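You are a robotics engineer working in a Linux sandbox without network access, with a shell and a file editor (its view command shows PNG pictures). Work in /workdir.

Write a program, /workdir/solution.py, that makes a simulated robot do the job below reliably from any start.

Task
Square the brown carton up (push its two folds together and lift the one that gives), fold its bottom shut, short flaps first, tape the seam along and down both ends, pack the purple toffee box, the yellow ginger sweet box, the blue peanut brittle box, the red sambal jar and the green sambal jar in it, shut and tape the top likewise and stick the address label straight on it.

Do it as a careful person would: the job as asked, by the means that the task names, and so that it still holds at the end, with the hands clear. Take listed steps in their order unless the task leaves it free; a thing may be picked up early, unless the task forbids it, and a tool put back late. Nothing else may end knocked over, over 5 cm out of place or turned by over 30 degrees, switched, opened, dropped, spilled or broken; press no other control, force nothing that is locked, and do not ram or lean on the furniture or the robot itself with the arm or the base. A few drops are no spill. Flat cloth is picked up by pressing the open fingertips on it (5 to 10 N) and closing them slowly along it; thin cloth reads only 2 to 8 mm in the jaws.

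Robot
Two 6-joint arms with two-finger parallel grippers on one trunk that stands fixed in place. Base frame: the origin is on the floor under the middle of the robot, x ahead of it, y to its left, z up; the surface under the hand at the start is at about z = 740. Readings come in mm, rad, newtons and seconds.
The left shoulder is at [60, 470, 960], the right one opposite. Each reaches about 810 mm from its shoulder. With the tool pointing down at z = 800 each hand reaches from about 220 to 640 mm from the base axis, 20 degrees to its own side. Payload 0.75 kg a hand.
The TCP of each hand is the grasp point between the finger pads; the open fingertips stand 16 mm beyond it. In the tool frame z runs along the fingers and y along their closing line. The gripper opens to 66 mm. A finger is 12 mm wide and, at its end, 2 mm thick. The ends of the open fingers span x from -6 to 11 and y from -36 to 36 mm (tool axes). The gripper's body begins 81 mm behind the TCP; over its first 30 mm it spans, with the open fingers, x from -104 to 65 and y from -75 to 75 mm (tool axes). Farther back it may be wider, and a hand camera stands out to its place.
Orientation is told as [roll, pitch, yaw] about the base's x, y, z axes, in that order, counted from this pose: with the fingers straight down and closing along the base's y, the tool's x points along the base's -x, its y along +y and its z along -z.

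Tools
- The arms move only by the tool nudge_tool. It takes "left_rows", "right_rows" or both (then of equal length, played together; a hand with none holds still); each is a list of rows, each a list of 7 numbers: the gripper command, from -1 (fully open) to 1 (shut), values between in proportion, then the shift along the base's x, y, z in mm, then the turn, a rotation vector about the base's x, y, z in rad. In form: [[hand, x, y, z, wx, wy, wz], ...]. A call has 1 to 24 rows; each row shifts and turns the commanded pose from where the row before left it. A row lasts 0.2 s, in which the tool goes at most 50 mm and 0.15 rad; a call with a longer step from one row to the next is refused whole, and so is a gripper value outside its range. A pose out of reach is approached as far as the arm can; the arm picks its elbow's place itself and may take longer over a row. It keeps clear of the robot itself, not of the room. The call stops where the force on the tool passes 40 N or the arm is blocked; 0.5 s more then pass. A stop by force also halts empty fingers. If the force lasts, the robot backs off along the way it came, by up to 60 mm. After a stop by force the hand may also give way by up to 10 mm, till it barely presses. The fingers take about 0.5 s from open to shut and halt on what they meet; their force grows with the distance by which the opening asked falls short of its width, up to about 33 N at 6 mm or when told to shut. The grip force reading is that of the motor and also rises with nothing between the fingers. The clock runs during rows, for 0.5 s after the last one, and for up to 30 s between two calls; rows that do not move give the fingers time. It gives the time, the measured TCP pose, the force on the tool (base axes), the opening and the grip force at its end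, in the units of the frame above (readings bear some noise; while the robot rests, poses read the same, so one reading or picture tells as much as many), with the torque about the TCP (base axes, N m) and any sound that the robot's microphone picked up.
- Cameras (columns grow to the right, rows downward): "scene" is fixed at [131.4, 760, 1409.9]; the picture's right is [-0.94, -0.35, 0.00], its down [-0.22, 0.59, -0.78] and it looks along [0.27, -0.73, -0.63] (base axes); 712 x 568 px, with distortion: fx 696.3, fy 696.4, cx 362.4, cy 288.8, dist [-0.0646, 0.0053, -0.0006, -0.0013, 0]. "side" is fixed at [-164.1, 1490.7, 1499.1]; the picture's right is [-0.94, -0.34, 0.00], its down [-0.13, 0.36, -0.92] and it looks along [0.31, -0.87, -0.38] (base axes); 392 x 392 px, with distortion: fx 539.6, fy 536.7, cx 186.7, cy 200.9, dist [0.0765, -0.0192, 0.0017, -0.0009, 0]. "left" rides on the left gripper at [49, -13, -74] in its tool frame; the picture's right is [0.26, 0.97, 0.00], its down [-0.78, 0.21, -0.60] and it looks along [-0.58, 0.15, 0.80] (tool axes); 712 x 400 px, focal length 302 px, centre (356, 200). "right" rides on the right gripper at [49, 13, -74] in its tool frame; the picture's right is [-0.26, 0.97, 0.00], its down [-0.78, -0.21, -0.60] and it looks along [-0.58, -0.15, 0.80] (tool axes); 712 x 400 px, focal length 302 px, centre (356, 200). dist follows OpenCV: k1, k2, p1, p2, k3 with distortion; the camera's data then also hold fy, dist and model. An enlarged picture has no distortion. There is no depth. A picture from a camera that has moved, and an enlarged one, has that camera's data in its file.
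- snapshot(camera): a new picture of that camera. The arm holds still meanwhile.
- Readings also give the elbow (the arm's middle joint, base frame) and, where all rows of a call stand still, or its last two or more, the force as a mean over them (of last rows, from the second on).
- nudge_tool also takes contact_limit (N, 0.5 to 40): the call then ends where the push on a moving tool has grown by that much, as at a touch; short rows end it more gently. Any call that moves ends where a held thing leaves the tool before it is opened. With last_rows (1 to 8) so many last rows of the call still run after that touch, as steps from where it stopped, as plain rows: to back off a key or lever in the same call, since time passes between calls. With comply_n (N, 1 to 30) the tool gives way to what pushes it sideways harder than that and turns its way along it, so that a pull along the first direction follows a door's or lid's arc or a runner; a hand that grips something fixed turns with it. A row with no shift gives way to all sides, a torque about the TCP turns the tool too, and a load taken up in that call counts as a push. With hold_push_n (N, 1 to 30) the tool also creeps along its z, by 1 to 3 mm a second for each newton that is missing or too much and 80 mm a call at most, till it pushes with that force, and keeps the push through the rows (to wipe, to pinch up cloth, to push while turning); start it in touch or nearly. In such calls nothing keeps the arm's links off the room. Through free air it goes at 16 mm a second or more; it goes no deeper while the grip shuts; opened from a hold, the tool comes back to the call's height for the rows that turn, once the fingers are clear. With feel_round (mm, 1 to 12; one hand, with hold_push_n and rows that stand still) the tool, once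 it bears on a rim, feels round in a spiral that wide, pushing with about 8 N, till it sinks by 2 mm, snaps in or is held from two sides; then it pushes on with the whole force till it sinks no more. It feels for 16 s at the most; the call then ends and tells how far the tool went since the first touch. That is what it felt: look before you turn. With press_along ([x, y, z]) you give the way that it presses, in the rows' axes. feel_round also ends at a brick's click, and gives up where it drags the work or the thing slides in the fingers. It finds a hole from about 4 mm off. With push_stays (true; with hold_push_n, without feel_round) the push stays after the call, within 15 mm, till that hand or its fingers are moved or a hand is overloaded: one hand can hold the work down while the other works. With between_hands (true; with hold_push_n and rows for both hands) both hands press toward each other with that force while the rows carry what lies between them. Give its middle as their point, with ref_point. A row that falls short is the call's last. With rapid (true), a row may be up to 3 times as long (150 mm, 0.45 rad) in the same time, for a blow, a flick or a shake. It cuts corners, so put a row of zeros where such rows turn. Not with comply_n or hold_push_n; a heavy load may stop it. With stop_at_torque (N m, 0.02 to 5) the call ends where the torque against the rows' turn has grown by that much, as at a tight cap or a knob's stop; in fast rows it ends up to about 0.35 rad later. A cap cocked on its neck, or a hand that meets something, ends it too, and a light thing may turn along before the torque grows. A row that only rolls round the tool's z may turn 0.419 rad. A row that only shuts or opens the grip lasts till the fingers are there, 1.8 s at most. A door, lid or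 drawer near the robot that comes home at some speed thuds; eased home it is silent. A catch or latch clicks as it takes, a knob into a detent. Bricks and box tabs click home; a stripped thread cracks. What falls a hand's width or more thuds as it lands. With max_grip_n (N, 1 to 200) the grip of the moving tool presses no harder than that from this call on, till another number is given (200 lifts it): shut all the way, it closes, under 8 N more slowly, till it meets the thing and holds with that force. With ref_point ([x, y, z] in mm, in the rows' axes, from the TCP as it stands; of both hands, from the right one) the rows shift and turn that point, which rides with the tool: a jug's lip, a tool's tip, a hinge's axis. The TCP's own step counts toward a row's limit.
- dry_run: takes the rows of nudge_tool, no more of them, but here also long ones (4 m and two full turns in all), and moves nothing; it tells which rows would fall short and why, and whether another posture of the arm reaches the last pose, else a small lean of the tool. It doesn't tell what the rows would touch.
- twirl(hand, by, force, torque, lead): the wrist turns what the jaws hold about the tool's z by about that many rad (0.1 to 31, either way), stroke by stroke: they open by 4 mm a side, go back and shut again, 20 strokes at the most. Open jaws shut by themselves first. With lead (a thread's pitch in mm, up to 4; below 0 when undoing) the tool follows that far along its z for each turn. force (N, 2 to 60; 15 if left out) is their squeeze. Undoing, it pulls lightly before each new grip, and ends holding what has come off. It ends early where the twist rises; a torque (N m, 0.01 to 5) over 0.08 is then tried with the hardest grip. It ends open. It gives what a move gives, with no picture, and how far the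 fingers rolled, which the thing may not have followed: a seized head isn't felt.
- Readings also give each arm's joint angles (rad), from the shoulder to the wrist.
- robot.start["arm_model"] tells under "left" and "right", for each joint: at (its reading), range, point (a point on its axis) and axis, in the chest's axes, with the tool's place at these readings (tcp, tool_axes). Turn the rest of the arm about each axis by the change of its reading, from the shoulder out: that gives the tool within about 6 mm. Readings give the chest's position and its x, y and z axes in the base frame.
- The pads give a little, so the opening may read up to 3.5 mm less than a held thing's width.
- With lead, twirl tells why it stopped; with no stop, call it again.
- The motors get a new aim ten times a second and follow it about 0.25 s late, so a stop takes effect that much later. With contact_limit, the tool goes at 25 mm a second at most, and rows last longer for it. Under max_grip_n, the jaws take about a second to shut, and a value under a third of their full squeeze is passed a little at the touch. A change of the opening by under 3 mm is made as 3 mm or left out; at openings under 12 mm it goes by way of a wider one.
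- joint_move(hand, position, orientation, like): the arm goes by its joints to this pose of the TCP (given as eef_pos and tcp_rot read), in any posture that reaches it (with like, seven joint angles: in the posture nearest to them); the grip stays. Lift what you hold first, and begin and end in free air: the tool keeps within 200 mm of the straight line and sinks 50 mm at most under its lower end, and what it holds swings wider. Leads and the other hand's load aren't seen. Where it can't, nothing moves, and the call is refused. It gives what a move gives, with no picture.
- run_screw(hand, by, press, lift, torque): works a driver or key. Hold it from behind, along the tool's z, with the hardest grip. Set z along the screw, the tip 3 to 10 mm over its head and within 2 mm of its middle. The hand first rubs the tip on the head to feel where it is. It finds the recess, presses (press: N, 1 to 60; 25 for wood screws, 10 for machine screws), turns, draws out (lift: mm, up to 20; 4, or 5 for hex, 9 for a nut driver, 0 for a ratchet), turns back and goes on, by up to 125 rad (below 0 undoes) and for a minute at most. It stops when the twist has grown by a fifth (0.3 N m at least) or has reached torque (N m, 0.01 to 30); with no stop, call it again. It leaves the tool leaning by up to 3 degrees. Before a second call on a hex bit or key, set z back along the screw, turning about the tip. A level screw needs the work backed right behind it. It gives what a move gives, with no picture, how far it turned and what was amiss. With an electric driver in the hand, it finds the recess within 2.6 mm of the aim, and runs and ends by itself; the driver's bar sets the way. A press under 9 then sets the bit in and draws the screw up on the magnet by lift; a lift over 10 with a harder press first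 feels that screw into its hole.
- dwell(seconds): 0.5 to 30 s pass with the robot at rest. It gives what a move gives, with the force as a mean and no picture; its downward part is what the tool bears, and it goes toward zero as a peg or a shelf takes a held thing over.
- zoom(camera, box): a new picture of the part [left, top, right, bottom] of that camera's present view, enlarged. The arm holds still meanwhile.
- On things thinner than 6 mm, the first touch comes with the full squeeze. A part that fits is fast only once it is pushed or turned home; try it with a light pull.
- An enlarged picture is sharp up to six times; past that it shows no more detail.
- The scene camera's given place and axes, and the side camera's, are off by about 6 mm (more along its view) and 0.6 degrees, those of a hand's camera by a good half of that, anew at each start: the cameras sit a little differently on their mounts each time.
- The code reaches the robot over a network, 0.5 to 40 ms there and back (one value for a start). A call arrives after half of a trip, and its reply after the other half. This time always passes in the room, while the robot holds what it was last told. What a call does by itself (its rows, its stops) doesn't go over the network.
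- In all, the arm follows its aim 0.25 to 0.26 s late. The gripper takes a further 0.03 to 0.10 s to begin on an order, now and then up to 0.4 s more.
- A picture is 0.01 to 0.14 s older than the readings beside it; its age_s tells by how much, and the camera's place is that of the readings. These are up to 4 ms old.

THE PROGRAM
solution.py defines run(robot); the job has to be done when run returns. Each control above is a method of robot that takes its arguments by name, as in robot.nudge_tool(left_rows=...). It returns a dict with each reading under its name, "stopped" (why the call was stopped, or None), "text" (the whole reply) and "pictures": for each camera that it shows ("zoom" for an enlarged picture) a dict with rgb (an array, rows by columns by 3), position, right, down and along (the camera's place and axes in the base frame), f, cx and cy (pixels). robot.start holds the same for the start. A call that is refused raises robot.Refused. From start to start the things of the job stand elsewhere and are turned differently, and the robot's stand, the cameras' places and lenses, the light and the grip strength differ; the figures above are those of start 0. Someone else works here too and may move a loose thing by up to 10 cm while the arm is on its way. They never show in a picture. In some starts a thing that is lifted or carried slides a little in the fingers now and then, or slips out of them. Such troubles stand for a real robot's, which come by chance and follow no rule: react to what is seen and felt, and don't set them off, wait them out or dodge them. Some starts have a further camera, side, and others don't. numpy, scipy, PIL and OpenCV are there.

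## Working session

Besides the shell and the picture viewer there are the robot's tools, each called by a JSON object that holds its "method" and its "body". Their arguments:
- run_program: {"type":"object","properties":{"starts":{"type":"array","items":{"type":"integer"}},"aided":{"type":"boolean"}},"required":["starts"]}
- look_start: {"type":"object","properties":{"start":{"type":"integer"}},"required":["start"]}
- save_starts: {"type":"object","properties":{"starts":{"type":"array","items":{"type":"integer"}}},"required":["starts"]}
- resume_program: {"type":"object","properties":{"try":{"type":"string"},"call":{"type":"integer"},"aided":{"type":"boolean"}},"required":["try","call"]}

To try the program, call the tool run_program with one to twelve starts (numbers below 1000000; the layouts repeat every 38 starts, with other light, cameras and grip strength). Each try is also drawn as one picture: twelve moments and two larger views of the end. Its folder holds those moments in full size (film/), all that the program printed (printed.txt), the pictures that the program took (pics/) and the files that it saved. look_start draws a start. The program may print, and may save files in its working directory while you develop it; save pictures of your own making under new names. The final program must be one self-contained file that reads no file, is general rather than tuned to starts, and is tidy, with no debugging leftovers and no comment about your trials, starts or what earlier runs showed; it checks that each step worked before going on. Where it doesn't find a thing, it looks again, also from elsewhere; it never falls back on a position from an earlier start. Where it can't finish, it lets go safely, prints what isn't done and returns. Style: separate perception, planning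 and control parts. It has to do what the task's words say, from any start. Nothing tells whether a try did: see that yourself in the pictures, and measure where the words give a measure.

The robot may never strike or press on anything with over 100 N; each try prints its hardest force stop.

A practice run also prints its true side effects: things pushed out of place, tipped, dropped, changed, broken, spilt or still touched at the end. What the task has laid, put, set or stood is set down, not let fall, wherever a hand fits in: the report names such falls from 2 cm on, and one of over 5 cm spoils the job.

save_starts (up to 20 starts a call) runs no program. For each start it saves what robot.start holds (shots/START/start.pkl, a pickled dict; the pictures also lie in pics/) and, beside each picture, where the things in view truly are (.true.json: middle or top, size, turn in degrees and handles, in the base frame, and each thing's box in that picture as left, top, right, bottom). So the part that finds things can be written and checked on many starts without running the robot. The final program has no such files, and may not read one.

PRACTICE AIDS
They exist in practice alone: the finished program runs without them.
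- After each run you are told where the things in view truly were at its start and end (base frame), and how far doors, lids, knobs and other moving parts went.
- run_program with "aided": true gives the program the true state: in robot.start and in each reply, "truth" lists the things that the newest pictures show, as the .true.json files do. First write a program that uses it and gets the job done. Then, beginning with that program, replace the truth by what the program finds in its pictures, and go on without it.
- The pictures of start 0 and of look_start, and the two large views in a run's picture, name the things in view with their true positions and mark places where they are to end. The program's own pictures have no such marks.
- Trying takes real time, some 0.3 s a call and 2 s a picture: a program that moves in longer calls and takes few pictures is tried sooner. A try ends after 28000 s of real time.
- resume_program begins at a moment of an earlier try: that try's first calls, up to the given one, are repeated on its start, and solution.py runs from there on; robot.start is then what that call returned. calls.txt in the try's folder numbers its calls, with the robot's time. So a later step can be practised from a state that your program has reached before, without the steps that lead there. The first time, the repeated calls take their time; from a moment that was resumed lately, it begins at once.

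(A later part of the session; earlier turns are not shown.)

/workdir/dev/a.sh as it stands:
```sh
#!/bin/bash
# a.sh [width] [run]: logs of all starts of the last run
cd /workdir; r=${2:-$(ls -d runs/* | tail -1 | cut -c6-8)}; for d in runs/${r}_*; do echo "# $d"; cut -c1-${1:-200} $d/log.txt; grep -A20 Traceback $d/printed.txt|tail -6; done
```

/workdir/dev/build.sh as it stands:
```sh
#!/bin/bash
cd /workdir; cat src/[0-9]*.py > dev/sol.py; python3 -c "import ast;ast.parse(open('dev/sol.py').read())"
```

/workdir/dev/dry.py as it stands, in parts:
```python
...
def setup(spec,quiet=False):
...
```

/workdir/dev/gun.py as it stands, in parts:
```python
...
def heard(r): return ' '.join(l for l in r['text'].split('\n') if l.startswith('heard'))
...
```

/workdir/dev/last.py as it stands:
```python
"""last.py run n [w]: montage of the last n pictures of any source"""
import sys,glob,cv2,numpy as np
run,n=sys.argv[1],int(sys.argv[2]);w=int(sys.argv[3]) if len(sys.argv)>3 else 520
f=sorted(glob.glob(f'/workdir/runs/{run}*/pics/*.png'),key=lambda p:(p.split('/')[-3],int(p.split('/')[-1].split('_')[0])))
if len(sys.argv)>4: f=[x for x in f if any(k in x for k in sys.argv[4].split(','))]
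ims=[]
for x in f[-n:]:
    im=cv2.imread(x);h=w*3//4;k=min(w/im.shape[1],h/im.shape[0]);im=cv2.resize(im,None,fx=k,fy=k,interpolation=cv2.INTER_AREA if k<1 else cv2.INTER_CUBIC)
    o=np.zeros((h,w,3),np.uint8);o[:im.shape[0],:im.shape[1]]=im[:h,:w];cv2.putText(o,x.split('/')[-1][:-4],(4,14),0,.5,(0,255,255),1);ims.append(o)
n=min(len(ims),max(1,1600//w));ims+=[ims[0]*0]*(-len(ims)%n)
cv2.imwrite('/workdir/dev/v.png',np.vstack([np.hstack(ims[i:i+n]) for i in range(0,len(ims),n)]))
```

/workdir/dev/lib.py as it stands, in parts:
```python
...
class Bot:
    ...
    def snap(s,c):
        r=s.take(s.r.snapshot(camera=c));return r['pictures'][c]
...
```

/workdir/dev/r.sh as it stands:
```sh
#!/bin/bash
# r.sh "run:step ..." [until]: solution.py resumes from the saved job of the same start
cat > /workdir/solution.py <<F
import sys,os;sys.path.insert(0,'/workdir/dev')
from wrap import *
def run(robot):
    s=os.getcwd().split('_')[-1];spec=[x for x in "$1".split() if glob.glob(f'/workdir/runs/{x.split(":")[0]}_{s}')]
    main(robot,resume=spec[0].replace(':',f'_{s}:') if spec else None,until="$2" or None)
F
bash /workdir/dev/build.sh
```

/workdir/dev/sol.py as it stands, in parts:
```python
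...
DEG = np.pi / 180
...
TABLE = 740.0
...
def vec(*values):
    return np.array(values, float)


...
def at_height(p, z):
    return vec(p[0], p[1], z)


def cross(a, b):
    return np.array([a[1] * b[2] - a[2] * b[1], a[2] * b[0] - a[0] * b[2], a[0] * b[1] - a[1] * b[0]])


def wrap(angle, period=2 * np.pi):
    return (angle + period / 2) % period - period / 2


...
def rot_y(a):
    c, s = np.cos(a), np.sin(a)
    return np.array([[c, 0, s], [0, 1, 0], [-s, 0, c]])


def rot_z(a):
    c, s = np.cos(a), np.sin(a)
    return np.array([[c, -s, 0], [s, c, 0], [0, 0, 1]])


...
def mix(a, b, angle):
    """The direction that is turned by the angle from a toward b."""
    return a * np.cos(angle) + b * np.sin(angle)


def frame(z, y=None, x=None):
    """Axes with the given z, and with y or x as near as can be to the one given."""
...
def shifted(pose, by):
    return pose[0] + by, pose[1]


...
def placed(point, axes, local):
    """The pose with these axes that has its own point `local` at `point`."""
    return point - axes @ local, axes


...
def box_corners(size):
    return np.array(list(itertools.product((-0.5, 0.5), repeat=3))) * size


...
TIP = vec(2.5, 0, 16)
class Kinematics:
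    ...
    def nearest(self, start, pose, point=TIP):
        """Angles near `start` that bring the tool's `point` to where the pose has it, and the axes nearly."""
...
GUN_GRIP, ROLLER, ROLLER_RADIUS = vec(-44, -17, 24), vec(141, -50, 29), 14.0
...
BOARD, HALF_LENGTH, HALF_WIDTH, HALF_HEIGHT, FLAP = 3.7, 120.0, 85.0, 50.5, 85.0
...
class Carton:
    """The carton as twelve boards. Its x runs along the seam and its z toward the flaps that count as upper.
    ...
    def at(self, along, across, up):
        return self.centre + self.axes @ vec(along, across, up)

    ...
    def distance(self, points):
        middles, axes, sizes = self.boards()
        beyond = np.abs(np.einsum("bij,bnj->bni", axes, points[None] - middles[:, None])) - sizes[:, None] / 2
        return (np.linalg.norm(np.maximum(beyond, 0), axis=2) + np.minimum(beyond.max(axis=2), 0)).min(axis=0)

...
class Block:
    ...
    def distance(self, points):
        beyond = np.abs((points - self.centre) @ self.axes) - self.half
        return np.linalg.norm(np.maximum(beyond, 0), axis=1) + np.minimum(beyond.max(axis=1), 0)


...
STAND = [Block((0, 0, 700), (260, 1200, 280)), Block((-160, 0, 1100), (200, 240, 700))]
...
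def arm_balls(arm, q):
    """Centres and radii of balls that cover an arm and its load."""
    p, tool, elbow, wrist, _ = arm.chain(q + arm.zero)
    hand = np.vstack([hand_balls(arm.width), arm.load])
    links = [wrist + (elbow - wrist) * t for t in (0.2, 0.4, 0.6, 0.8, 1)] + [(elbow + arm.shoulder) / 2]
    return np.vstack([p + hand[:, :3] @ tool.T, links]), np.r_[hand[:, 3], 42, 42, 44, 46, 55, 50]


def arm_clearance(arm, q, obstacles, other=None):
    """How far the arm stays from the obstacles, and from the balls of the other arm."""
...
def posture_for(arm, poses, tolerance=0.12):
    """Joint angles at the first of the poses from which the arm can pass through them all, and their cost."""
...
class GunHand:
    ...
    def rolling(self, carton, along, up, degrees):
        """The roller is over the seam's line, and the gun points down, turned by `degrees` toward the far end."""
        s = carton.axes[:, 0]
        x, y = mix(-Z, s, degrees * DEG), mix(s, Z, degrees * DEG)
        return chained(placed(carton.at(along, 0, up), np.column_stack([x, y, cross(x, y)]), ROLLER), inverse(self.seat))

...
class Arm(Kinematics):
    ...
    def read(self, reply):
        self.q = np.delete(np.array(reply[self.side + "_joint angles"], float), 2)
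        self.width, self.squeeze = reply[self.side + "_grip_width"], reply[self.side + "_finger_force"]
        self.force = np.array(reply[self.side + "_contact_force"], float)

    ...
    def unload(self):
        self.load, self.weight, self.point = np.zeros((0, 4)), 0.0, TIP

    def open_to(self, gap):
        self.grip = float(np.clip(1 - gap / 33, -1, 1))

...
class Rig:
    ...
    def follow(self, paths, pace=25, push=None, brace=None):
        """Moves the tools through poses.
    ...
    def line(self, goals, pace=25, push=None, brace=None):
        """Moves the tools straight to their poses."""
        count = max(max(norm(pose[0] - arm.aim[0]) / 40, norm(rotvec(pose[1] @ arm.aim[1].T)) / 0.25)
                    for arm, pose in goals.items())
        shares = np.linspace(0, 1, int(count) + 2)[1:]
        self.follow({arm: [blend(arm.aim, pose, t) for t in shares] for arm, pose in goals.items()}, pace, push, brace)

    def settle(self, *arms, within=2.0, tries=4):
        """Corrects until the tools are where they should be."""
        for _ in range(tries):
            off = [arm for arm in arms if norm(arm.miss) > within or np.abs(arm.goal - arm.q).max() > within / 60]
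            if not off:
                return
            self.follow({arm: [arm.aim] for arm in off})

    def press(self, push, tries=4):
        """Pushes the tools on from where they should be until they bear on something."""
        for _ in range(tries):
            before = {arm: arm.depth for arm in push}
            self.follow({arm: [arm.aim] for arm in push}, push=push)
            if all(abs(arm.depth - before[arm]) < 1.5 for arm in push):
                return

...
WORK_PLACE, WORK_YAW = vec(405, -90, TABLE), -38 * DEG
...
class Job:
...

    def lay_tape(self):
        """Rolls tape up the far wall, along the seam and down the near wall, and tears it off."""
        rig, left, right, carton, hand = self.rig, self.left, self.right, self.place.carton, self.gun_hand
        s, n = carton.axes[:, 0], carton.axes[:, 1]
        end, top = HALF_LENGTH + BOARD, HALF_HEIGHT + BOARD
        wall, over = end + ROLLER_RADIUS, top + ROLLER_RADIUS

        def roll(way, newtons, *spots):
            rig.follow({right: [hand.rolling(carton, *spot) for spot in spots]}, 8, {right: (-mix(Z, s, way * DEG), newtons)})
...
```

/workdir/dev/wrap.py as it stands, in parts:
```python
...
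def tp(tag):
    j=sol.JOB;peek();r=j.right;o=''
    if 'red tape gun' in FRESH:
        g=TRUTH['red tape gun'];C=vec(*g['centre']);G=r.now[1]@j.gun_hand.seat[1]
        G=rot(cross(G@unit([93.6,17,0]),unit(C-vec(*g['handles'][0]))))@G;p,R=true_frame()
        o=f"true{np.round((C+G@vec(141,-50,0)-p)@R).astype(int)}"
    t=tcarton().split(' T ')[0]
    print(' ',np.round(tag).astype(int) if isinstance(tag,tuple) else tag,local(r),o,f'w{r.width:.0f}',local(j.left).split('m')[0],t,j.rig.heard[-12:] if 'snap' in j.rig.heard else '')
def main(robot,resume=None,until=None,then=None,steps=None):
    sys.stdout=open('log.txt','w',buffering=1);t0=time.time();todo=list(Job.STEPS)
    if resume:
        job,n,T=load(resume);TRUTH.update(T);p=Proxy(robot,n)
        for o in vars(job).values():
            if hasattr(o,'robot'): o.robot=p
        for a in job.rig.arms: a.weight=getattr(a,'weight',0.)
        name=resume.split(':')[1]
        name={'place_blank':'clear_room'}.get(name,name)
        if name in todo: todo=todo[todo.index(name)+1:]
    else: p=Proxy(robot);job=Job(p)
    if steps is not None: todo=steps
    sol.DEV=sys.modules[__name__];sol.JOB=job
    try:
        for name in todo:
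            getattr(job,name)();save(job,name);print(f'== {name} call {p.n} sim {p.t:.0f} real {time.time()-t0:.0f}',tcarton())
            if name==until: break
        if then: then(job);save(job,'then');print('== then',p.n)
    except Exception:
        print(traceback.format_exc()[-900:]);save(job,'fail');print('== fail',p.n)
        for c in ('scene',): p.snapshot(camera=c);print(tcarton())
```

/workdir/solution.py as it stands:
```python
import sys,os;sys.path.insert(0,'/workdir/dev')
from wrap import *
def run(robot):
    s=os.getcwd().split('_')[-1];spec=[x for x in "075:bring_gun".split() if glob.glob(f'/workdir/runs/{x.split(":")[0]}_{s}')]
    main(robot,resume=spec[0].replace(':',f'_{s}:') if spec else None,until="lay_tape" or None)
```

```bash
cd /workdir; bash dev/a.sh 150; python3 dev/last.py 078 10 400 left,right
```

```text
# runs/078_start26
  start R[155   1  -1]m[ 1 -1  1]F[ 2  3 -4] true[160   6   1] w22 L[-68   6  56] T[350, -158, 877] -38/90 w88,88~ B 91 90 90 90 
  [138   0 -18] R[134   1   1]m[ 4 -1 -1]F[ 4  3 -4] true[138   7   5] w22 L[-68   6  56] T[349, -158, 877] -38/90 w88,88~ B 91 90 90 90 
  [138   0 -18] R[133   0   3]m[ 5  0 -3]F[ 7  2 -5] true[140   8   4] w22 L[-67   6  57] T[349, -158, 877] -38/90 w88,88~ B 91 90 90 90 
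  [138  25 -18] R[131  -1  25]m[ 7  1 -1]F[ 4  0 -7] true[139   8  27] w22 L[-68   5  57] T[349, -158, 877] -38/90 w88,88~ B 91 90 90 90 
  [138  50 -18] R[130  -1  52]m[ 8  1 -2]F[ 5  0 -5] true[137   8  53] w22 L[-68   5  56] T[349, -158, 877] -38/90 w88,88~ B 91 90 90 90 
  [136  62 -14] R[123   0  60]m[13  0  2]F[ 5  3 -2] true[132   9  61] w22 L[-68   5  56] T[349, -158, 877] -38/90 w88,88~ B 91 90 90 90 
  over R[90  3 73]m[18 -3 -2]F[ 2  3 -4] true[99 12 75] w22 L[-68   5  56] T[349, -158, 877] -38/90 w88,88~ B 91 90 90 90 
  [106  68  -3] R[124  -8  60]m[-18   8   8]F[ 1  3 -4] true[130  -1  62] w22 L[-68   5  57] T[349, -158, 877] -38/90 w88,88~ B 91 90 90 90 
  [85 68  1] R[125  -9  56]m[-39   9  12]F[6 2 0] true[132  -2  59] w22 L[-68   5  57] T[349, -158, 876] -37/90 w88,88~ B 91 90 90 90 
  [55 68  6] R[40  5 61]m[15 -5  7]F[2 2 4] true[44 -4 65] w22 L[-68   5  57] T[349, -158, 876] -37/90 w88,88~ B 91 90 90 90 
  [25 68 12] R[19  1 61]m[ 6 -1  7]F[1 3 2] true[20 -7 66] w22 L[-68   5  57] T[349, -158, 876] -37/90 w88,88~ B 91 90 90 90 
  left off R[16  1 62]m[ 9 -1  6]F[1 3 1] true[22 -8 65] w22 L[-76 -11  68] T[350, -156, 876] -36/90 w88,88~ B 91 90 90 90 
  left on R[15  0 62]m[10  0  6]F[0 2 1] true[ 21 -10  65] w22 L[-44  61  55] T[351, -155, 876] -36/90 w88,88~ B 91 90 90 90 
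  [-10  68  21] R[-17  -2  62]m[7 2 6]F[ 0  1 -2] true[-10 -12  65] w22 L[-44  62  55] T[351, -154, 876] -36/90 w88,88~ B 91 90 90 90 
  [-45  68  29] R[-47  -2  62]m[2 2 6]F[ 1 -2  0] true[-42 -10  65] w22 L[-44  62  55] T[351, -154, 876] -36/90 w88,88~ B 91 90 90 90 
  [-80  68  38] R[-84  -1  63]m[4 1 5]F[ 1 -2  0] true[-78  -8  65] w22 L[-44  62  55] T[351, -154, 876] -36/90 w88,88~ B 91 90 90 90 
  [-112   68   46] R[-115    0   65]m[3 0 3]F[ 1 -3  1] true[-109   -7   66] w22 L[-44  62  55] T[351, -154, 876] -36/90 w88,88~ B 91 90 90 90 
  round R[-151   -1   46]m[11  1  2]F[ 3 -3 -5] true[-146   -6   46] w22 L[-44  62  55] T[351, -154, 876] -36/90 w88,88~ B 91 90 90 90 
  [-138   44   54] R[-131    5   58]m[ -6  -5 -14]F[-6  1 -1] true[-126   -2   59] w22 L[-44  62  54] T[351, -154, 876] -36/90 w88,88~ B 91 90 90 90 
  [-138   20   55] R[-133   13   55]m[ -5 -13 -35]F[-13   3  12] true[-128   -1   57] w22 L[-44  62  54] T[352, -154, 876] -36/90 w88,88~ B 91 90 90 9
  [-138    0   55] R[-128   -9  -12]m[-9  9 12]F[-6  1 -2] true[-136  -23  -18] w22 L[-44  62  54] T[352, -154, 876] -36/90 w88,88~ B 91 90 90 90 
  [-155    0   50] R[-145   -5  -19]m[-10   5  19]F[ 0  0 -6] true[-152  -19  -23] w22 L[-44  62  54] T[352, -154, 876] -36/90 w88,88~ B 91 90 90 90 
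  [-185    8   35] R[-186    1    6]m[ 1 -1  2]F[-3  2 -4] true[-194  -11    5] w22 L[-44  62  54] T[352, -154, 876] -36/90 w88,88~ B 91 90 90 90 
  [288]  heard: snap
  [-215   25   22] R[-215   -2   21]m[0 2 4]F[-1  1 -4] true[-223  -13   25] w22 L[-44  62  54] T[352, -154, 876] -36/90 w88,88~ B 91 90 90 90 heard: 
  [-235   55   12] R[-236    0   53]m[1 0 2]F[ 0  0 -6] true[-240   -8   58] w22 L[-45  62  54] T[352, -154, 876] -36/90 w88,88~ B 91 90 90 90 heard: 
  [-240  110   10] R[-241   -2  112]m[ 1  2 -2]F[ 0 -1 -7] true[-244   -8  117] w22 L[-44  62  55] T[352, -154, 876] -36/90 w88,88~ B 91 90 90 90 hear
== lay_tape call 293 sim 351 real 104 T[352, -154, 876] -36/90 w88,88~ B 91 90 90 90 T -0~ 0~ -0~ 0Traceback (most recent call last):
  File "/workdir/dev/last.py", line 10, in <module>
    n=min(len(ims),max(1,1600//w));ims+=[ims[0]*0]*(-len(ims)%n)
                                         ~~~^^^
IndexError: list index out of range
```

View /workdir/dev/v.png

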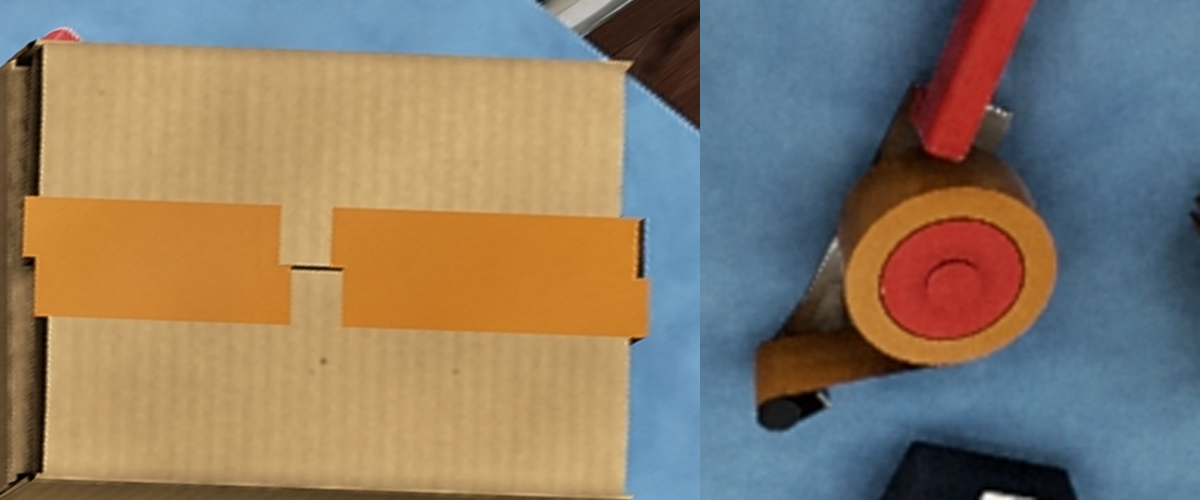

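```bash
cd /workdir; python3 - <<'E'
s=open('src/56_tape.py').read()
a=s.index('    def lay_tape(self):')
s=s[:a]+'''    def roll(self, face, spots, land=False):
        """Rolls the gun through spots (along, up, tilt) on the far wall (face 1), the top (0) or the near wall (-1)."""
        rig, right, carton = self.rig, self.right, self.place.carton
        into = -carton.axes[:, 0] * face if face else -Z
        if land:
            right.depth = 16.0 if face else 6.0
            rig.follow({right: [self.gun_hand.rolling(carton, *spots[0])]}, 8, {right: (into, 0)})
            DEV.tp('land')
        for spot in spots:
            rig.follow({right: [self.gun_hand.rolling(carton, *spot)]}, 8, {right: (into, 2.5 if face else 4)})
            DEV.tp(spot)

    def lay_tape(self):
        """Rolls tape up the far wall, along the seam and down the near wall, and tears it off."""
        rig, left, right, carton, hand = self.rig, self.left, self.right, self.place.carton, self.gun_hand
        s, n = carton.axes[:, 0], carton.axes[:, 1]
        end, top = HALF_LENGTH + BOARD, HALF_HEIGHT + BOARD / 2
        wall, over = end + ROLLER_RADIUS, top + ROLLER_RADIUS

        def hover(*spots):
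            rig.follow({right: [hand.rolling(self.place.carton, *spot) for spot in spots]}, 10)
            DEV.tp(spots[-1])

        def on_top(*stops):
            return [(along, over, np.interp(along, (-112, 25, 110), (44, 12, -4))) for along in stops]

        rig.line({right: hand.rolling(carton, wall + 12, -6, -18)}, 15)
        rig.settle(right, within=3, tries=2)
        DEV.tp('start');DEV.snap('right','left')
        self.roll(1, [(wall, up, -18) for up in (-6, 20, 46)], land=True)
        hover((wall - 4, top, -16), (wall - 6, over + 6, -12), (end - 12, over + 6, -6))
        self.roll(0, on_top(end - 12, 80, 45), land=True)
        DEV.snap('right','left')
        anchor = placed(carton.at(-45, 60, top), frame(-Z - n * 0.85 + s * 0.25, y=n), vec(2.5, 0, 16))
        rig.follow({left: [left.aim]})
        rig.line({left: shifted(left.aim, Z * 25)}, 10)
        DEV.tp('left off')
        left.open_to(0)
        rig.line({left: shifted(anchor, Z * 12)})
        rig.line({left: anchor}, 10)
        rig.press({left: (-Z, 12)}, 2)
        DEV.tp('left on');DEV.snap('right','left')
        self.roll(0, on_top(10, -30, -75, -118))
        DEV.snap('right','left')
        hover((-end - 4, over + 3, 46), (-wall - 2, over, 48), (-wall - 2, top - 8, 50))
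        self.roll(-1, [(-wall, up, 50) for up in (top - 6, 22, 0)], land=True)
        DEV.snap('right','left')
        hover((-155, 0, 48), (-185, 8, 35), (-215, 25, 22), (-235, 55, 12), (-240, 110, 10))
'''
open('src/56_tape.py','w').write(s)
w=open('dev/wrap.py').read()
w=w.replace("def main(robot","def snap(*c):\n    for x in c: sol.JOB.rig.robot.snapshot(camera=x)\ndef main(robot")
w=w.replace("t,j.rig.heard[-12:] if 'snap' in j.rig.heard else '')","t.split(' w')[0],j.rig.heard.replace('heard:',''));j.rig.heard=''")
open('dev/wrap.py','w').write(w)
E
bash dev/r.sh "075:bring_gun" lay_tape; grep -c "def roll" dev/sol.py
```

```text
2
```

{"method": "resume_program", "body": {"try": "075_start26", "call": 238, "aided": true}}

```text
start 26: the program ran to its end; ended at 351 s after 59 calls; force stops 0; side effects: paket back bottom is still touched; paket gun is still touched; picture: runs/079_start26/film.png
truly, at the start (base frame, mm): brown carton middle [465.0, 85.0, 742.0], turned -90.0 degrees; purple toffee box middle [489.0, 298.0, 756.0], turned -166.0 degrees; brown carton inside top [420.0, 85.0, 828.0], turned -90.0 degrees; yellow ginger sweet box middle [442.0, 471.0, 755.0], turned 134.0 degrees; blue peanut brittle box middle [679.0, 365.0, 757.0], turned 179.0 degrees; red sambal jar middle [332.0, 299.0, 770.0], turned 37.0 degrees; green sambal jar middle [319.0, 446.0, 770.0], turned -176.0 degrees; address label middle [685.0, -250.0, 815.0], turned -90.0 degrees; brown carton back bottom flap middle [371.0, -85.0, 752.0], turned to 0.0 degrees (shut 90.0, open 0.0); brown carton front bottom flap middle [371.0, 85.0, 742.0], turned to 0.0 degrees (shut 90.0, open 0.0); brown carton left bottom flap middle [375.0, 120.0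, 749.0], turned to 0.0 degrees (shut 90.0, open 0.0); brown carton back wall middle [465.0, -85.0, 752.0], turned to 178.0 degrees (shut 90.0, open 0.0); brown carton left wall middle [465.0, 120.0, 749.0], turned to 2.0 degrees (shut 90.0, open 0.0); brown carton back top flap middle [559.0, -85.0, 752.0], turned to 0.0 degrees (shut 90.0, open 0.0); brown carton front top flap middle [559.0, 85.0, 742.0], turned to 0.0 degrees (shut 90.0, open 0.0); brown carton left top flap middle [555.0, 120.0, 749.0], turned to 0.0 degrees (shut 90.0, open 0.0)
truly, at the end (base frame, mm): purple toffee box middle [542.0, 531.0, 756.0], turned -90.0 degrees; brown carton inside top [403.0, -86.0, 921.0], turned -38.0 degrees; yellow ginger sweet box middle [442.0, 471.0, 755.0], turned 134.0 degrees; blue peanut brittle box middle [679.0, 365.0, 757.0], turned 179.0 degrees; red sambal jar middle [528.0, 396.0, 770.0], turned 15.0 degrees; green sambal jar middle [319.0, 446.0, 770.0], turned -176.0 degrees; address label middle [685.0, -250.0, 815.0], turned -90.0 degrees; brown carton back bottom flap middle [435.0, -55.0, 927.0], turned to 90.3 degrees (shut 90.0, open 0.0); red tape gun middle [237.0, 41.0, 1126.0], turned -11.0 degrees; brown carton back wall middle [461.0, -21.0, 876.0], turned to 92.1 degrees (shut 90.0, open 0.0); brown carton left bottom flap middle [342.0, -41.0, 923.0], turned to 90.9 degrees (shut 90.0, open 0.0); brown carton front bottom flap middle [376.0, -121.0, 927.0], turned to 90.3 degrees (shut 90.0, open 0.0); brown carton left wall middle [309.0, -13.0, 876.0], turned to 87.9 degrees (shut 90.0, open 0.0); brown carton back top flap middle [461.0, -21.0, 783.0], turned to -0.3 degrees (shut 90.0, open 0.0); brown carton left top flap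 middle [309.0, -13.0, 787.0], turned to -0.0 degrees (shut 90.0, open 0.0); label feeder middle [711.0, -250.0, 777.0], turned -90.0 degrees
truly, parts that move: brown carton back bottom flap turns from 90 (shut) to 0 (open) degrees: 0 at the start, 0 to 90.3 on the way, 90.3 at the end; brown carton front bottom flap turns from 90 (shut) to 0 (open) degrees: 0 at the start, 0 to 90.3 on the way, 90.3 at the end; brown carton left bottom flap turns from 90 (shut) to 0 (open) degrees: 0 at the start, 0 to 90.9 on the way, 90.9 at the end; brown carton back wall turns from 90 (shut) to 0 (open) degrees: 178 at the start, 92.1 to 178 on the way, 92.1 at the end; brown carton left wall turns from 90 (shut) to 0 (open) degrees: 2 at the start, 2 to 87.9 on the way, 87.9 at the end; brown carton back top flap turns from 90 (shut) to 0 (open) degrees: 0 at the start, -2.9 to 0 on the way, -0.3 at the end; brown carton front top flap turns from 90 (shut) to 0 (open) degrees: 0 at the start, 0 to 0 on the way, 0 at the end; brown carton left top flap turns from 90 (shut) to 0 (open) degrees: 0 at the start, 0 to 0 on the way, -0 at the end
```

```bash
cd /workdir; bash dev/a.sh 150; python3 dev/last.py 079 10 400 left,right
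```

```text
# runs/079_start26
  start R[149   2  -8]m[ 0 -2  2]F[ 2  3 -4] true[153   7  -5] w22 L[-68   6  56] T[350, -158, 877] -38/90 
  land R[133  -2  -8]m[5 2 2]F[ 6  4 -3] true[141   5  -7] w22 L[-67   6  57] T[349, -158, 877] -38/90 
  [138  -6 -18] R[132   0   3]m[ 6  0 -9]F[ 2 -4 -5] true[139   8   3] w22 L[-67   6  57] T[349, -158, 877] -38/90 
  [138  20 -18] R[130  -1  18]m[8 1 2]F[ 3  0 -6] true[139   8  18] w22 L[-68   5  57] T[349, -158, 877] -38/90  rip
  [138  46 -18] R[129  -1  40]m[9 1 6]F[ 4  0 -7] true[140   7  40] w22 L[-68   5  56] T[349, -158, 877] -38/90  rip
  [112  72  -6] R[112  -1  70]m[0 1 2]F[ 3  5 -3] true[119   8  72] w22 L[-68   5  56] T[348, -158, 877] -38/90 
  land R[115   0  62]m[-3  0  4]F[ 2  3 -2] true[124   9  64] w22 L[-68   5  56] T[348, -158, 876] -38/90 
  [112  66  -4] R[115  -3  63]m[-3  3  4]F[-2 -1 -2] true[122   6  64] w22 L[-68   5  56] T[348, -158, 876] -38/90  rip
  [80 66  2] R[88 -1 63]m[-8  1  3]F[3 3 3] true[95  6 65] w22 L[-68   5  56] T[348, -158, 876] -38/90  rip
  [45 66  8] R[48  0 63]m[-3  0  4]F[1 3 3] true[56  6 65] w22 L[-69   4  56] T[348, -158, 876] -38/90  rip
  left off R[47  0 63]m[-2  0  3]F[1 2 2] true[53  6 66] w22 L[-75  -5  66] T[349, -157, 876] -38/90 
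  left on R[47  0 64]m[-2  0  3]F[1 2 2] true[54  4 66] w22 L[-43  62  55] T[350, -155, 876] -38/90 
  [10 66 16] R[12 -1 63]m[-2  1  3]F[1 2 2] true[18  5 66] w22 L[-44  62  55] T[350, -155, 876] -38/90  rip
  [-30  66  25] R[-27  -4  63]m[-3  4  3]F[ 1 -1  2] true[-23   2  66] w22 L[-43  63  54] T[350, -155, 876] -38/90  rip, rip
  [-75  66  35] R[-73  -2  64]m[-2  2  3]F[ 1 -2  0] true[-67   2  66] w22 L[-43  63  54] T[350, -155, 876] -38/90  rip
  [-118   66   44] R[-117   -2   63]m[-1  2  4]F[ 1 -2  0] true[-112    2   66] w22 L[-43  63  55] T[350, -155, 876] -38/90  rip
  [-140   44   50] R[-135    1   52]m[-4 -1 -8]F[ 0  1 -2] true[-133    5   54] w22 L[-43  63  55] T[350, -155, 876] -38/90 
  land R[-135    0   39]m[-2  0  7]F[-6  3 -4] true[-134    4   39] w22 L[-43  63  55] T[350, -155, 876] -38/90 
  [-138   46   50] R[-132    1   54]m[-6 -1 -8]F[-1 -2 -4] true[-133    8   52] w22 L[-43  63  55] T[350, -155, 876] -38/90  rip
  [-138   22   50] R[-131    0   28]m[-6  0 -6]F[-5  1 -2] true[-133    5   25] w22 L[-43  63  55] T[350, -155, 876] -38/90  rip
  [-138    0   50] R[-131    0    4]m[-7  0 -4]F[-4  0 -1] true[-134    4    0] w22 L[-43  63  55] T[350, -155, 876] -38/90  rip
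  [296]  heard: snap
  [-240  110   10] R[-243    1  101]m[ 3 -1  9]F[-1 -1 -5] true[-245    6  105] w22 L[-44  63  55] T[350, -155, 876] -38/90  snap
== lay_tape call 297 sim 351 real 98 T[350, -155, 876] -38/90 w88,88~ B 91 90~ 90 90 T -0 0~ -0~ -0
```

View /workdir/dev/v.png

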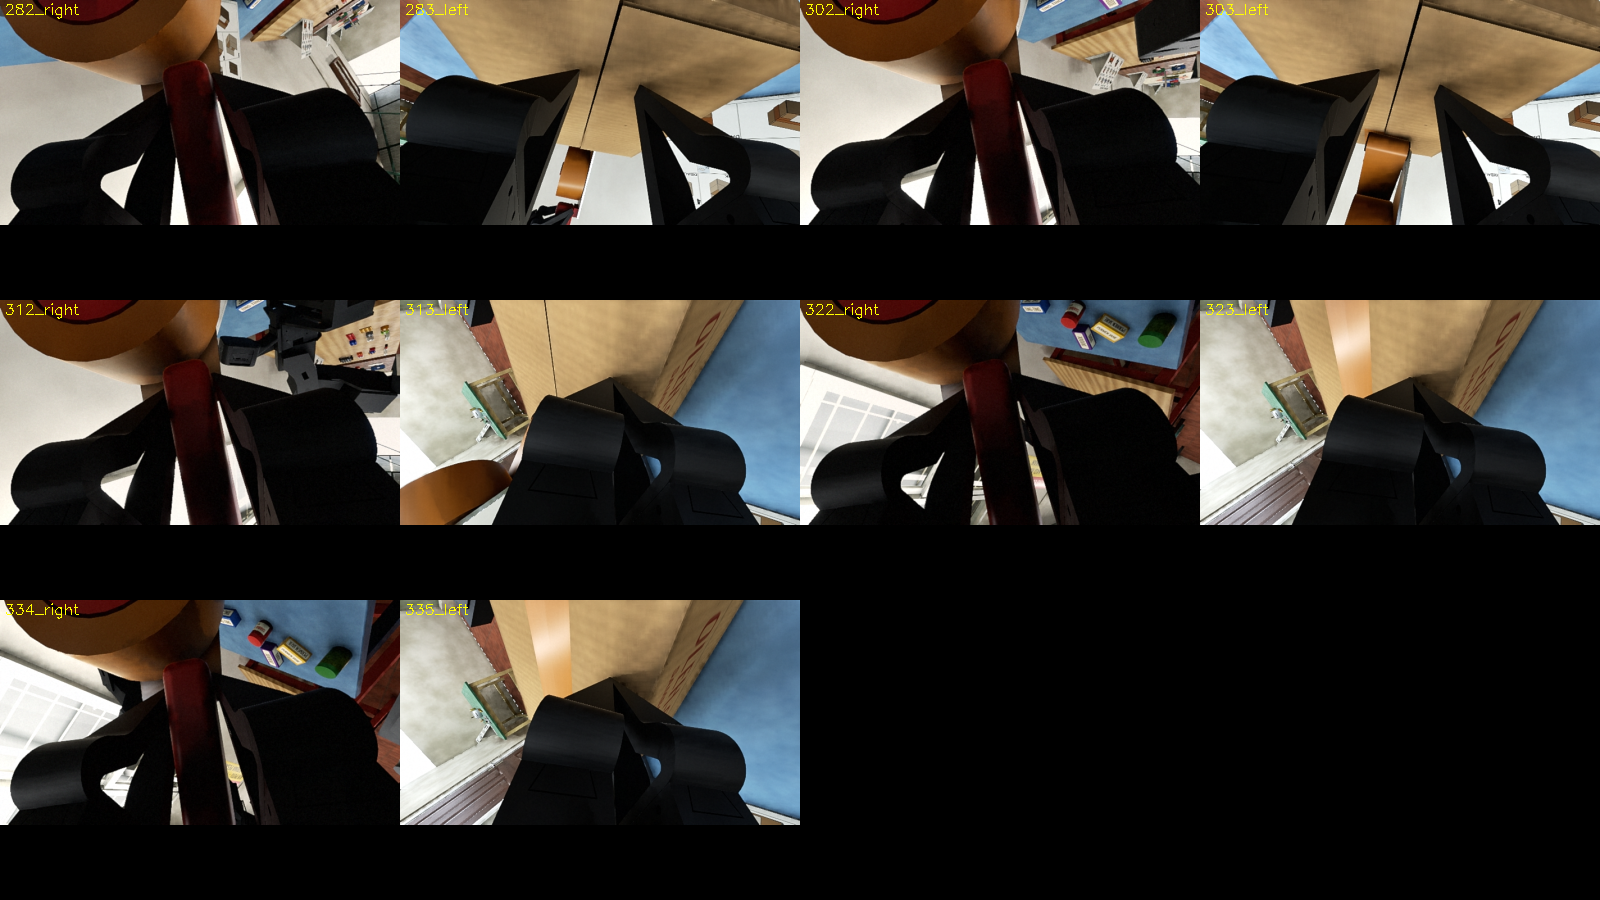

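```bash
cd /workdir; cat dev/t5.py; cat dev/dry.py; cat dev/t4.py
```

```text
import sys,glob,json;sys.path.insert(0,'/workdir/dev')
from wrap import *
arm=Arm('right');arm.width=66;arm.q=vec(*WATCH['right'])
seen={}
for f in sorted(glob.glob('runs/*/st_survey.pkl')):
    try: job,n,T=pickle.load(open(f,'rb'))
    except Exception as e: continue
    if hasattr(job,"place"): seen[int(f.split('start')[1].split('/')[0])]=(job.place.gun,T.get('red tape gun'),job.place.low)
for st,(g,t,low) in sorted(seen.items()):
    G=rot_z(g.yaw);o=f"{st} {g.place[:2].round()} {g.yaw/DEG:.0f} T{t and (t['centre'][:2],t['yaw'])} {low[0]}"
    for be in (35,45):
        R=G@frame(vec(np.sin(be*DEG),0,-np.cos(be*DEG)),y=-Y);P=g.place+G@vec(-44,-17,24)
        q,c=posture_for(arm,[(P-R[:,2]*50+Z*40,R),(P,R)],.1);q2=arm.nearest(q,(P,R)) if q is not None else None
        o+=f" | {(q2/DEG).round().astype(int)} {c:.1f} st{arm_clearance(arm,q2,STAND):.0f}" if q is not None else ' | none'
    print(o)
"""kinematic dry run of steps from a saved job"""
import sys;sys.path.insert(0,'/workdir/dev')
import wrap,sol
from wrap import *
class Dry:
    def __getattr__(s,k): return lambda *a,**kw:None
def setup(spec,quiet=False):
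    job,n,T=load(spec);sol.DEV=Dry();sol.JOB=job;rig=job.rig;rig.calls=0;job.fake=3
    def play(self,ways,pace,**o):
        self.calls+=1
    def report(arms,tag,err=0):
        c=job.place.carton;o=tag
        for a in arms:
            pts,r=arm_balls(a,a.q);body=slice(10,21)
            cl=(c.distance(pts)-r) if c else np.zeros(len(r))+99
            ot=rig.other(a)
            o+=f" {a.side[0]} q{(a.q/DEG).round().astype(int)} mg{joint_margin(a.q):.2f} body{cl[body].min():.0f} link{cl[-6:].min():.0f} st{arm_clearance(a,a.q,STAND):.0f} ob{arm_clearance(a,a.q,job.place.obstacles(c,job.place.gun)[3:]):.0f}"
        o+=f" apart{arm_clearance(rig.left,rig.left.q,[Block((0,0,-9000),(1,1,1))],arm_balls(rig.right,rig.right.q))+10:.0f}"+(f' ERR{err:.0f}' if err>2 else '')
        if not quiet or err>2: print(o)
    def follow(self,paths,pace=25,push=None,brace=None):
        self.calls+=1;err=0
        for a,ps in paths.items():
            for p in ps:
                a.goal=a.nearest(a.goal,p,a.point);g=a.pose(a.goal);err=max(err,norm(g[0]+g[1]@a.point-p[0]-p[1]@a.point),norm(rotvec(g[1]@p[1].T))/DEG)
            a.q=a.goal.copy();a.width=(1-a.grip)*33
        report(paths,'f',err)
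    def swing(self,ways,pace=46):
        self.calls+=1
        for a,w in ways.items(): a.goal=np.array(w[-1]);a.q=a.goal.copy();a.width=(1-a.grip)*33
        report(ways,f's{len(w)}')
    def fingers(self,gaps,newtons=200):
        for a,g in gaps.items(): a.open_to(g);a.width=max(g,job.fake)
    Rig.play=play;Rig.follow=follow;Rig.swing=swing;Rig.set_fingers=fingers;Rig.wait=lambda s,t:None
    Job.see_carton=lambda s,**k:s.place.carton
    Eyes.look=lambda s,c:None;Thing.locate=lambda s,*a:True;Carton.fitted=lambda s,*a,**k:s;sol.find_gun_seat=lambda *a:gun_seat(46*DEG)
    for a in rig.arms: a.q=a.goal.copy();a.weight=getattr(a,'weight',0.)
    return job
from dry import *
j=setup('074_start26:fold_long_flaps');j.fake=22
for s in "take_gun bring_gun lay_tape put_gun_back".split(): print(s);getattr(j,s)()
```

```bash
cd /workdir; cat > dev/scan_flip.py <<'E'
from dry import *
job=setup('079_start26:lay_tape',True);L,R=job.left,job.right;L.zero[:]=0;R.zero[:]=0;R.unload()
def cpose(t,s0,up,end,eyaw,way):
    """carton frame: z toward the top flaps; y toward the left arm"""
    yaw=np.interp(t,(0,.1,.5,1),(-38,-38,eyaw,eyaw))*DEG;ang=np.interp(t,(.15,.85),(0,np.pi))
    A=rot_z(yaw)@rot_y(np.pi+way*ang);g=vec(-s0,0,up)
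    p0=vec(405,-90,876)+rot_z(-38*DEG)@rot_y(np.pi)@g;p1=vec(*end,794.5)+rot_z(eyaw*DEG)@g
    p=p0+(p1-p0)*np.interp(t,(0,.1,.6,1),(0,0,1,1));low=(box_corners(vec(248,178,190))+Z*41-g)@A.T
    p[2]=740-low[:,2].min()+np.interp(t,(0,.1,.9,1),(0,25,25,0));return p,A,rot_z(yaw),ang
for drv,tail in ((L,R),(R,L)):
  for s0 in (0,-25,-50):
    for way in (1,-1):
      for flip in (1,-1):
        for p0,p1 in ((30,30),(45,30),(55,40)):
          poses=[];obs=[]
          for t in np.linspace(0,1,21):
            p,A,Y0,ang=cpose(t,s0,25,(370,60),0,way);n=Y0[:,1]*-drv.sign
            pitch=np.interp(ang,(0,np.pi),(p0,-p1))*DEG
            poses.append(placed(p+n*88.7,frame(mix(-n,A[:,2],pitch),y=A[:,0]*flip),TIP))
          q,c=posture_for(drv,poses,.05)
          if q is None: continue
          qs=[];drv.width=66
          for p in poses: q=drv.nearest(q,p);qs.append(q)
          qs=np.array(qs);cl=min(arm_clearance(drv,q,[TABLE_BLOCK]+STAND) if 0 else (arm_balls(drv,q)[0][10:,2]-arm_balls(drv,q)[1][10:]).min()-740 for q in qs)
          if c<.5: print(drv.side,s0,way,flip,p0,p1,f'c{c:.2f} tab{cl:.0f}',(qs.min(0)/DEG).astype(int),(qs.max(0)/DEG).astype(int))
E
cd dev; python3 scan_flip.py
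```

```text
left -25 1 1 45 30 c0.49 tab67 [  18   20   32 -134  -92  -98] [ 36  63 127 -69 -53  41]
left -25 1 1 55 40 c0.47 tab87 [  18   16   29 -145  -95  -91] [ 39  61 129 -66 -44  55]
left -25 1 -1 30 30 c0.26 tab41 [  19   19   34   59   53 -106] [ 33  67 127 112  89  40]
left -25 1 -1 45 30 c0.19 tab41 [ 17  21  32  45  53 -97] [ 36  62 126 110  92  40]
left -25 1 -1 55 40 c0.19 tab69 [ 18  17  28  34  44 -90] [ 39  61 128 112  96  54]
left -25 -1 1 30 30 c0.32 tab46 [  16   27   34   59   53 -143] [ 33  67 118 109  89  79]
left -25 -1 1 45 30 c0.19 tab46 [  16   27   32   45   53 -143] [ 36  63 120 119  87  85]
left -25 -1 1 55 40 c0.17 tab46 [  16   23   29   34   44 -129] [ 39  61 121 121  89  91]
left -25 -1 -1 45 30 c0.49 tab41 [  16   27   32 -134  -88 -144] [ 36  62 121 -59 -53  86]
left -25 -1 -1 55 40 c0.49 tab46 [  16   23   28 -145  -89 -130] [ 39  61 122 -57 -44  91]
left -50 1 1 30 30 c0.41 tab67 [  18   19   51 -119  -88 -111] [ 33  59 122 -70 -54  44]
left -50 1 1 45 30 c0.40 tab67 [  16   21   50 -134  -93 -102] [ 36  54 121 -72 -54  44]
left -50 1 1 55 40 c0.46 tab87 [  17   17   48 -144  -96  -96] [ 39  52 123 -70 -46  58]
left -50 1 -1 30 30 c0.10 tab41 [  17   20   51   60   54 -111] [ 33  58 122 109  88  43]
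left -50 1 -1 45 30 c0.03 tab41 [  16   22   50   45   54 -102] [ 36  54 121 106  93  43]
left -50 1 -1 55 40 c0.02 tab69 [ 17  18  48  35  46 -95] [ 39  52 123 109  96  57]
left -50 -1 1 30 30 c0.11 tab21 [  15   29   51   60   54 -139] [ 33  59 112 108  85  71]
left -50 -1 1 45 30 c0.03 tab21 [  15   29   50   45   54 -139] [ 36  54 117 118  82  79]
left -50 -1 1 55 40 c0.04 tab21 [  15   26   48   35   46 -125] [ 39  52 118 120  82  85]
left -50 -1 -1 30 30 c0.40 tab21 [  15   30   51 -119  -85 -140] [ 33  58 112 -70 -54  72]
left -50 -1 -1 45 30 c0.34 tab21 [  15   28   50 -134  -82 -140] [ 36  54 118 -60 -54  80]
left -50 -1 -1 55 40 c0.34 tab21 [  15   25   48 -144  -82 -126] [ 39  52 119 -58 -46  86]
right 0 1 1 30 30 c0.36 tab41 [  28    7  108   99   32 -171] [ 42  39 144 165  76  46]
right 0 1 1 45 30 c0.45 tab41 [  26    3  107   91    6 -154] [ 44  41 136 148  78  46]
right 0 1 1 55 40 c0.28 tab69 [ 26   4 104  18   9 -81] [ 44  41 129 131  78  66]
right 0 -1 1 30 30 c0.32 tab41 [  31    7  103  -85  -76 -138] [ 43  38 144 -12 -32  14]
right 0 -1 -1 30 30 c0.17 tab67 [  31    7  102   93   33 -137] [ 42  39 144 167  75  13]
right 0 -1 -1 45 30 c0.46 tab67 [  34    2  104   95    7 -137] [ 47  37 137 171  74  54]
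right -25 1 1 55 40 c0.33 tab69 [ 26   3  99   6   7 -78] [ 49  39 129 126  77  69]
right -25 -1 1 30 30 c0.32 tab41 [  31    7   97  -88  -76 -134] [ 48  44 145  -4 -31  10]
right -25 -1 -1 30 30 c0.42 tab46 [  30    7   96   90   32 -133] [ 47  44 145 171  76   9]
right -50 1 1 55 40 c0.33 tab69 [ 27   3  94  -9   7 -74] [ 54  38 129 121  76  73]
right -50 -1 1 30 30 c0.32 tab21 [  30    7   91  -91  -77 -129] [ 54  49 145   4 -30   5]
```

```bash
cd /workdir; cat >> src/32_hands.py <<'E'


class Clamp:
    """Poses in which the hands squeeze the long walls: two fingertips of the left hand against one of the right."""

    def __init__(self, along, up):
        self.spot = vec(along, 0, up)

    def left(self, pose, pitch, away=0.0):
        centre, axes = pose
        n = axes[:, 1]
        return placed(centre + axes @ self.spot + n * (HALF_WIDTH + BOARD + 3 + away),
                      frame(mix(-n, -axes[:, 2], pitch * DEG), y=axes[:, 0]), TIP)

    def right(self, pose, away=0.0):
        centre, axes = pose
        n = axes[:, 1]
        return placed(centre + axes @ self.spot - n * (HALF_WIDTH + BOARD + 3 + away),
                      frame(mix(mix(n, cross(Z, n), RYAW * DEG), -Z, RPITCH * DEG), x=Z * RX[0] + cross(n, Z) * RX[1]), TIP)
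RYAW,RPITCH,RX=20,40,(1,0)


def turning_over(carton, spot, place, yaw):
    """Poses of the carton, and the angle turned, while its near end goes up and over and it is carried to a place."""
    corners = box_corners(vec(250, 180, 2 * HALF_HEIGHT + FLAP + BOARD)) - Z * (FLAP - BOARD) / 2 - spot
    start, end = carton.at(*spot), place + rot_z(yaw) @ rot_y(np.pi) @ spot
    for t in np.linspace(0, 1, 21):
        angle = np.interp(t, (0.15, 0.85), (0, np.pi))
        axes = rot_z(np.interp(t, (0.1, 0.5), (carton.yaw, yaw))) @ rot_y(angle)
        height = TABLE - (corners @ axes.T)[:, 2].min() + np.interp(t, (0, 0.1, 0.9, 1), (0, 28, 28, 0))
        yield placed(at_height(start + (end - start) * np.interp(t, (0.1, 0.6), (0, 1)), height), axes, spot), angle
E
bash dev/build.sh; cat > dev/scan_flip.py <<'E'
from dry import *
job=setup('079_start26:lay_tape',True);L,R=job.left,job.right;L.zero[:]=0;R.zero[:]=0;R.unload();c=job.place.carton;R.width=0
cl=Clamp(-40,-25);way=list(turning_over(c,cl.spot,vec(370,60,740),0))
def mk(p):
    k=Carton(*p,np.pi/2);k.upper[:]=np.pi/2;return k
up=[(at_height(vec(370,60,0)+(WORK_PLACE-vec(370,60,0))*t,794),rot_z(WORK_YAW*t)) for t in np.linspace(0,1,5)]
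for ry in (-40,-20,0,20,40):
  for rp in (10,25,40,50):
    for rx in ((1,0),(-1,0),(0,1),(0,-1)):
        sol.RYAW,sol.RPITCH,sol.RX=ry,rp,rx
        poses=[cl.right(p) for p,a in way]+[cl.right(p) for p in up];ks=[mk(p) for p,a in way]+[Carton(*p,np.pi/2) for p in up]
        q,cost=posture_for(R,poses,.05)
        if q is None or cost>.25: continue
        qs=[];m=99;tb=99
        for p,k in zip(poses,ks):
            q=R.nearest(q,p);qs.append(q);P,r=arm_balls(R,q);m=min(m,(k.distance(P)-r)[8:].min());tb=min(tb,(P[:,2]-r).min()-740,arm_clearance(R,q,STAND))
        qs=np.array(qs)
        if m>8 and tb>10: print(ry,rp,rx,f'c{cost:.2f} cart{m:.0f} tab{tb:.0f}',(qs.min(0)/DEG).astype(int),(qs.max(0)/DEG).astype(int))
E
cd dev; python3 scan_flip.py
```

```text
20 40 (1, 0) c0.03 cart24 tab19 [32  5 76 53 25 12] [ 40  44 138 138  67  84]
20 40 (-1, 0) c0.17 cart17 tab26 [  33    4   75   53   24 -166] [ 41  44 137 138  67 -94]
20 40 (0, -1) c0.03 cart23 tab25 [ 32   5  75  53  25 -63] [ 40  44 137 138  67   8]
40 40 (1, 0) c0.04 cart12 tab19 [30 11 52 49 41 26] [ 39  55 129 101  89  80]
40 40 (-1, 0) c0.04 cart9 tab26 [  31   10   52   49   41 -151] [ 39  54 128 100  89 -99]
```

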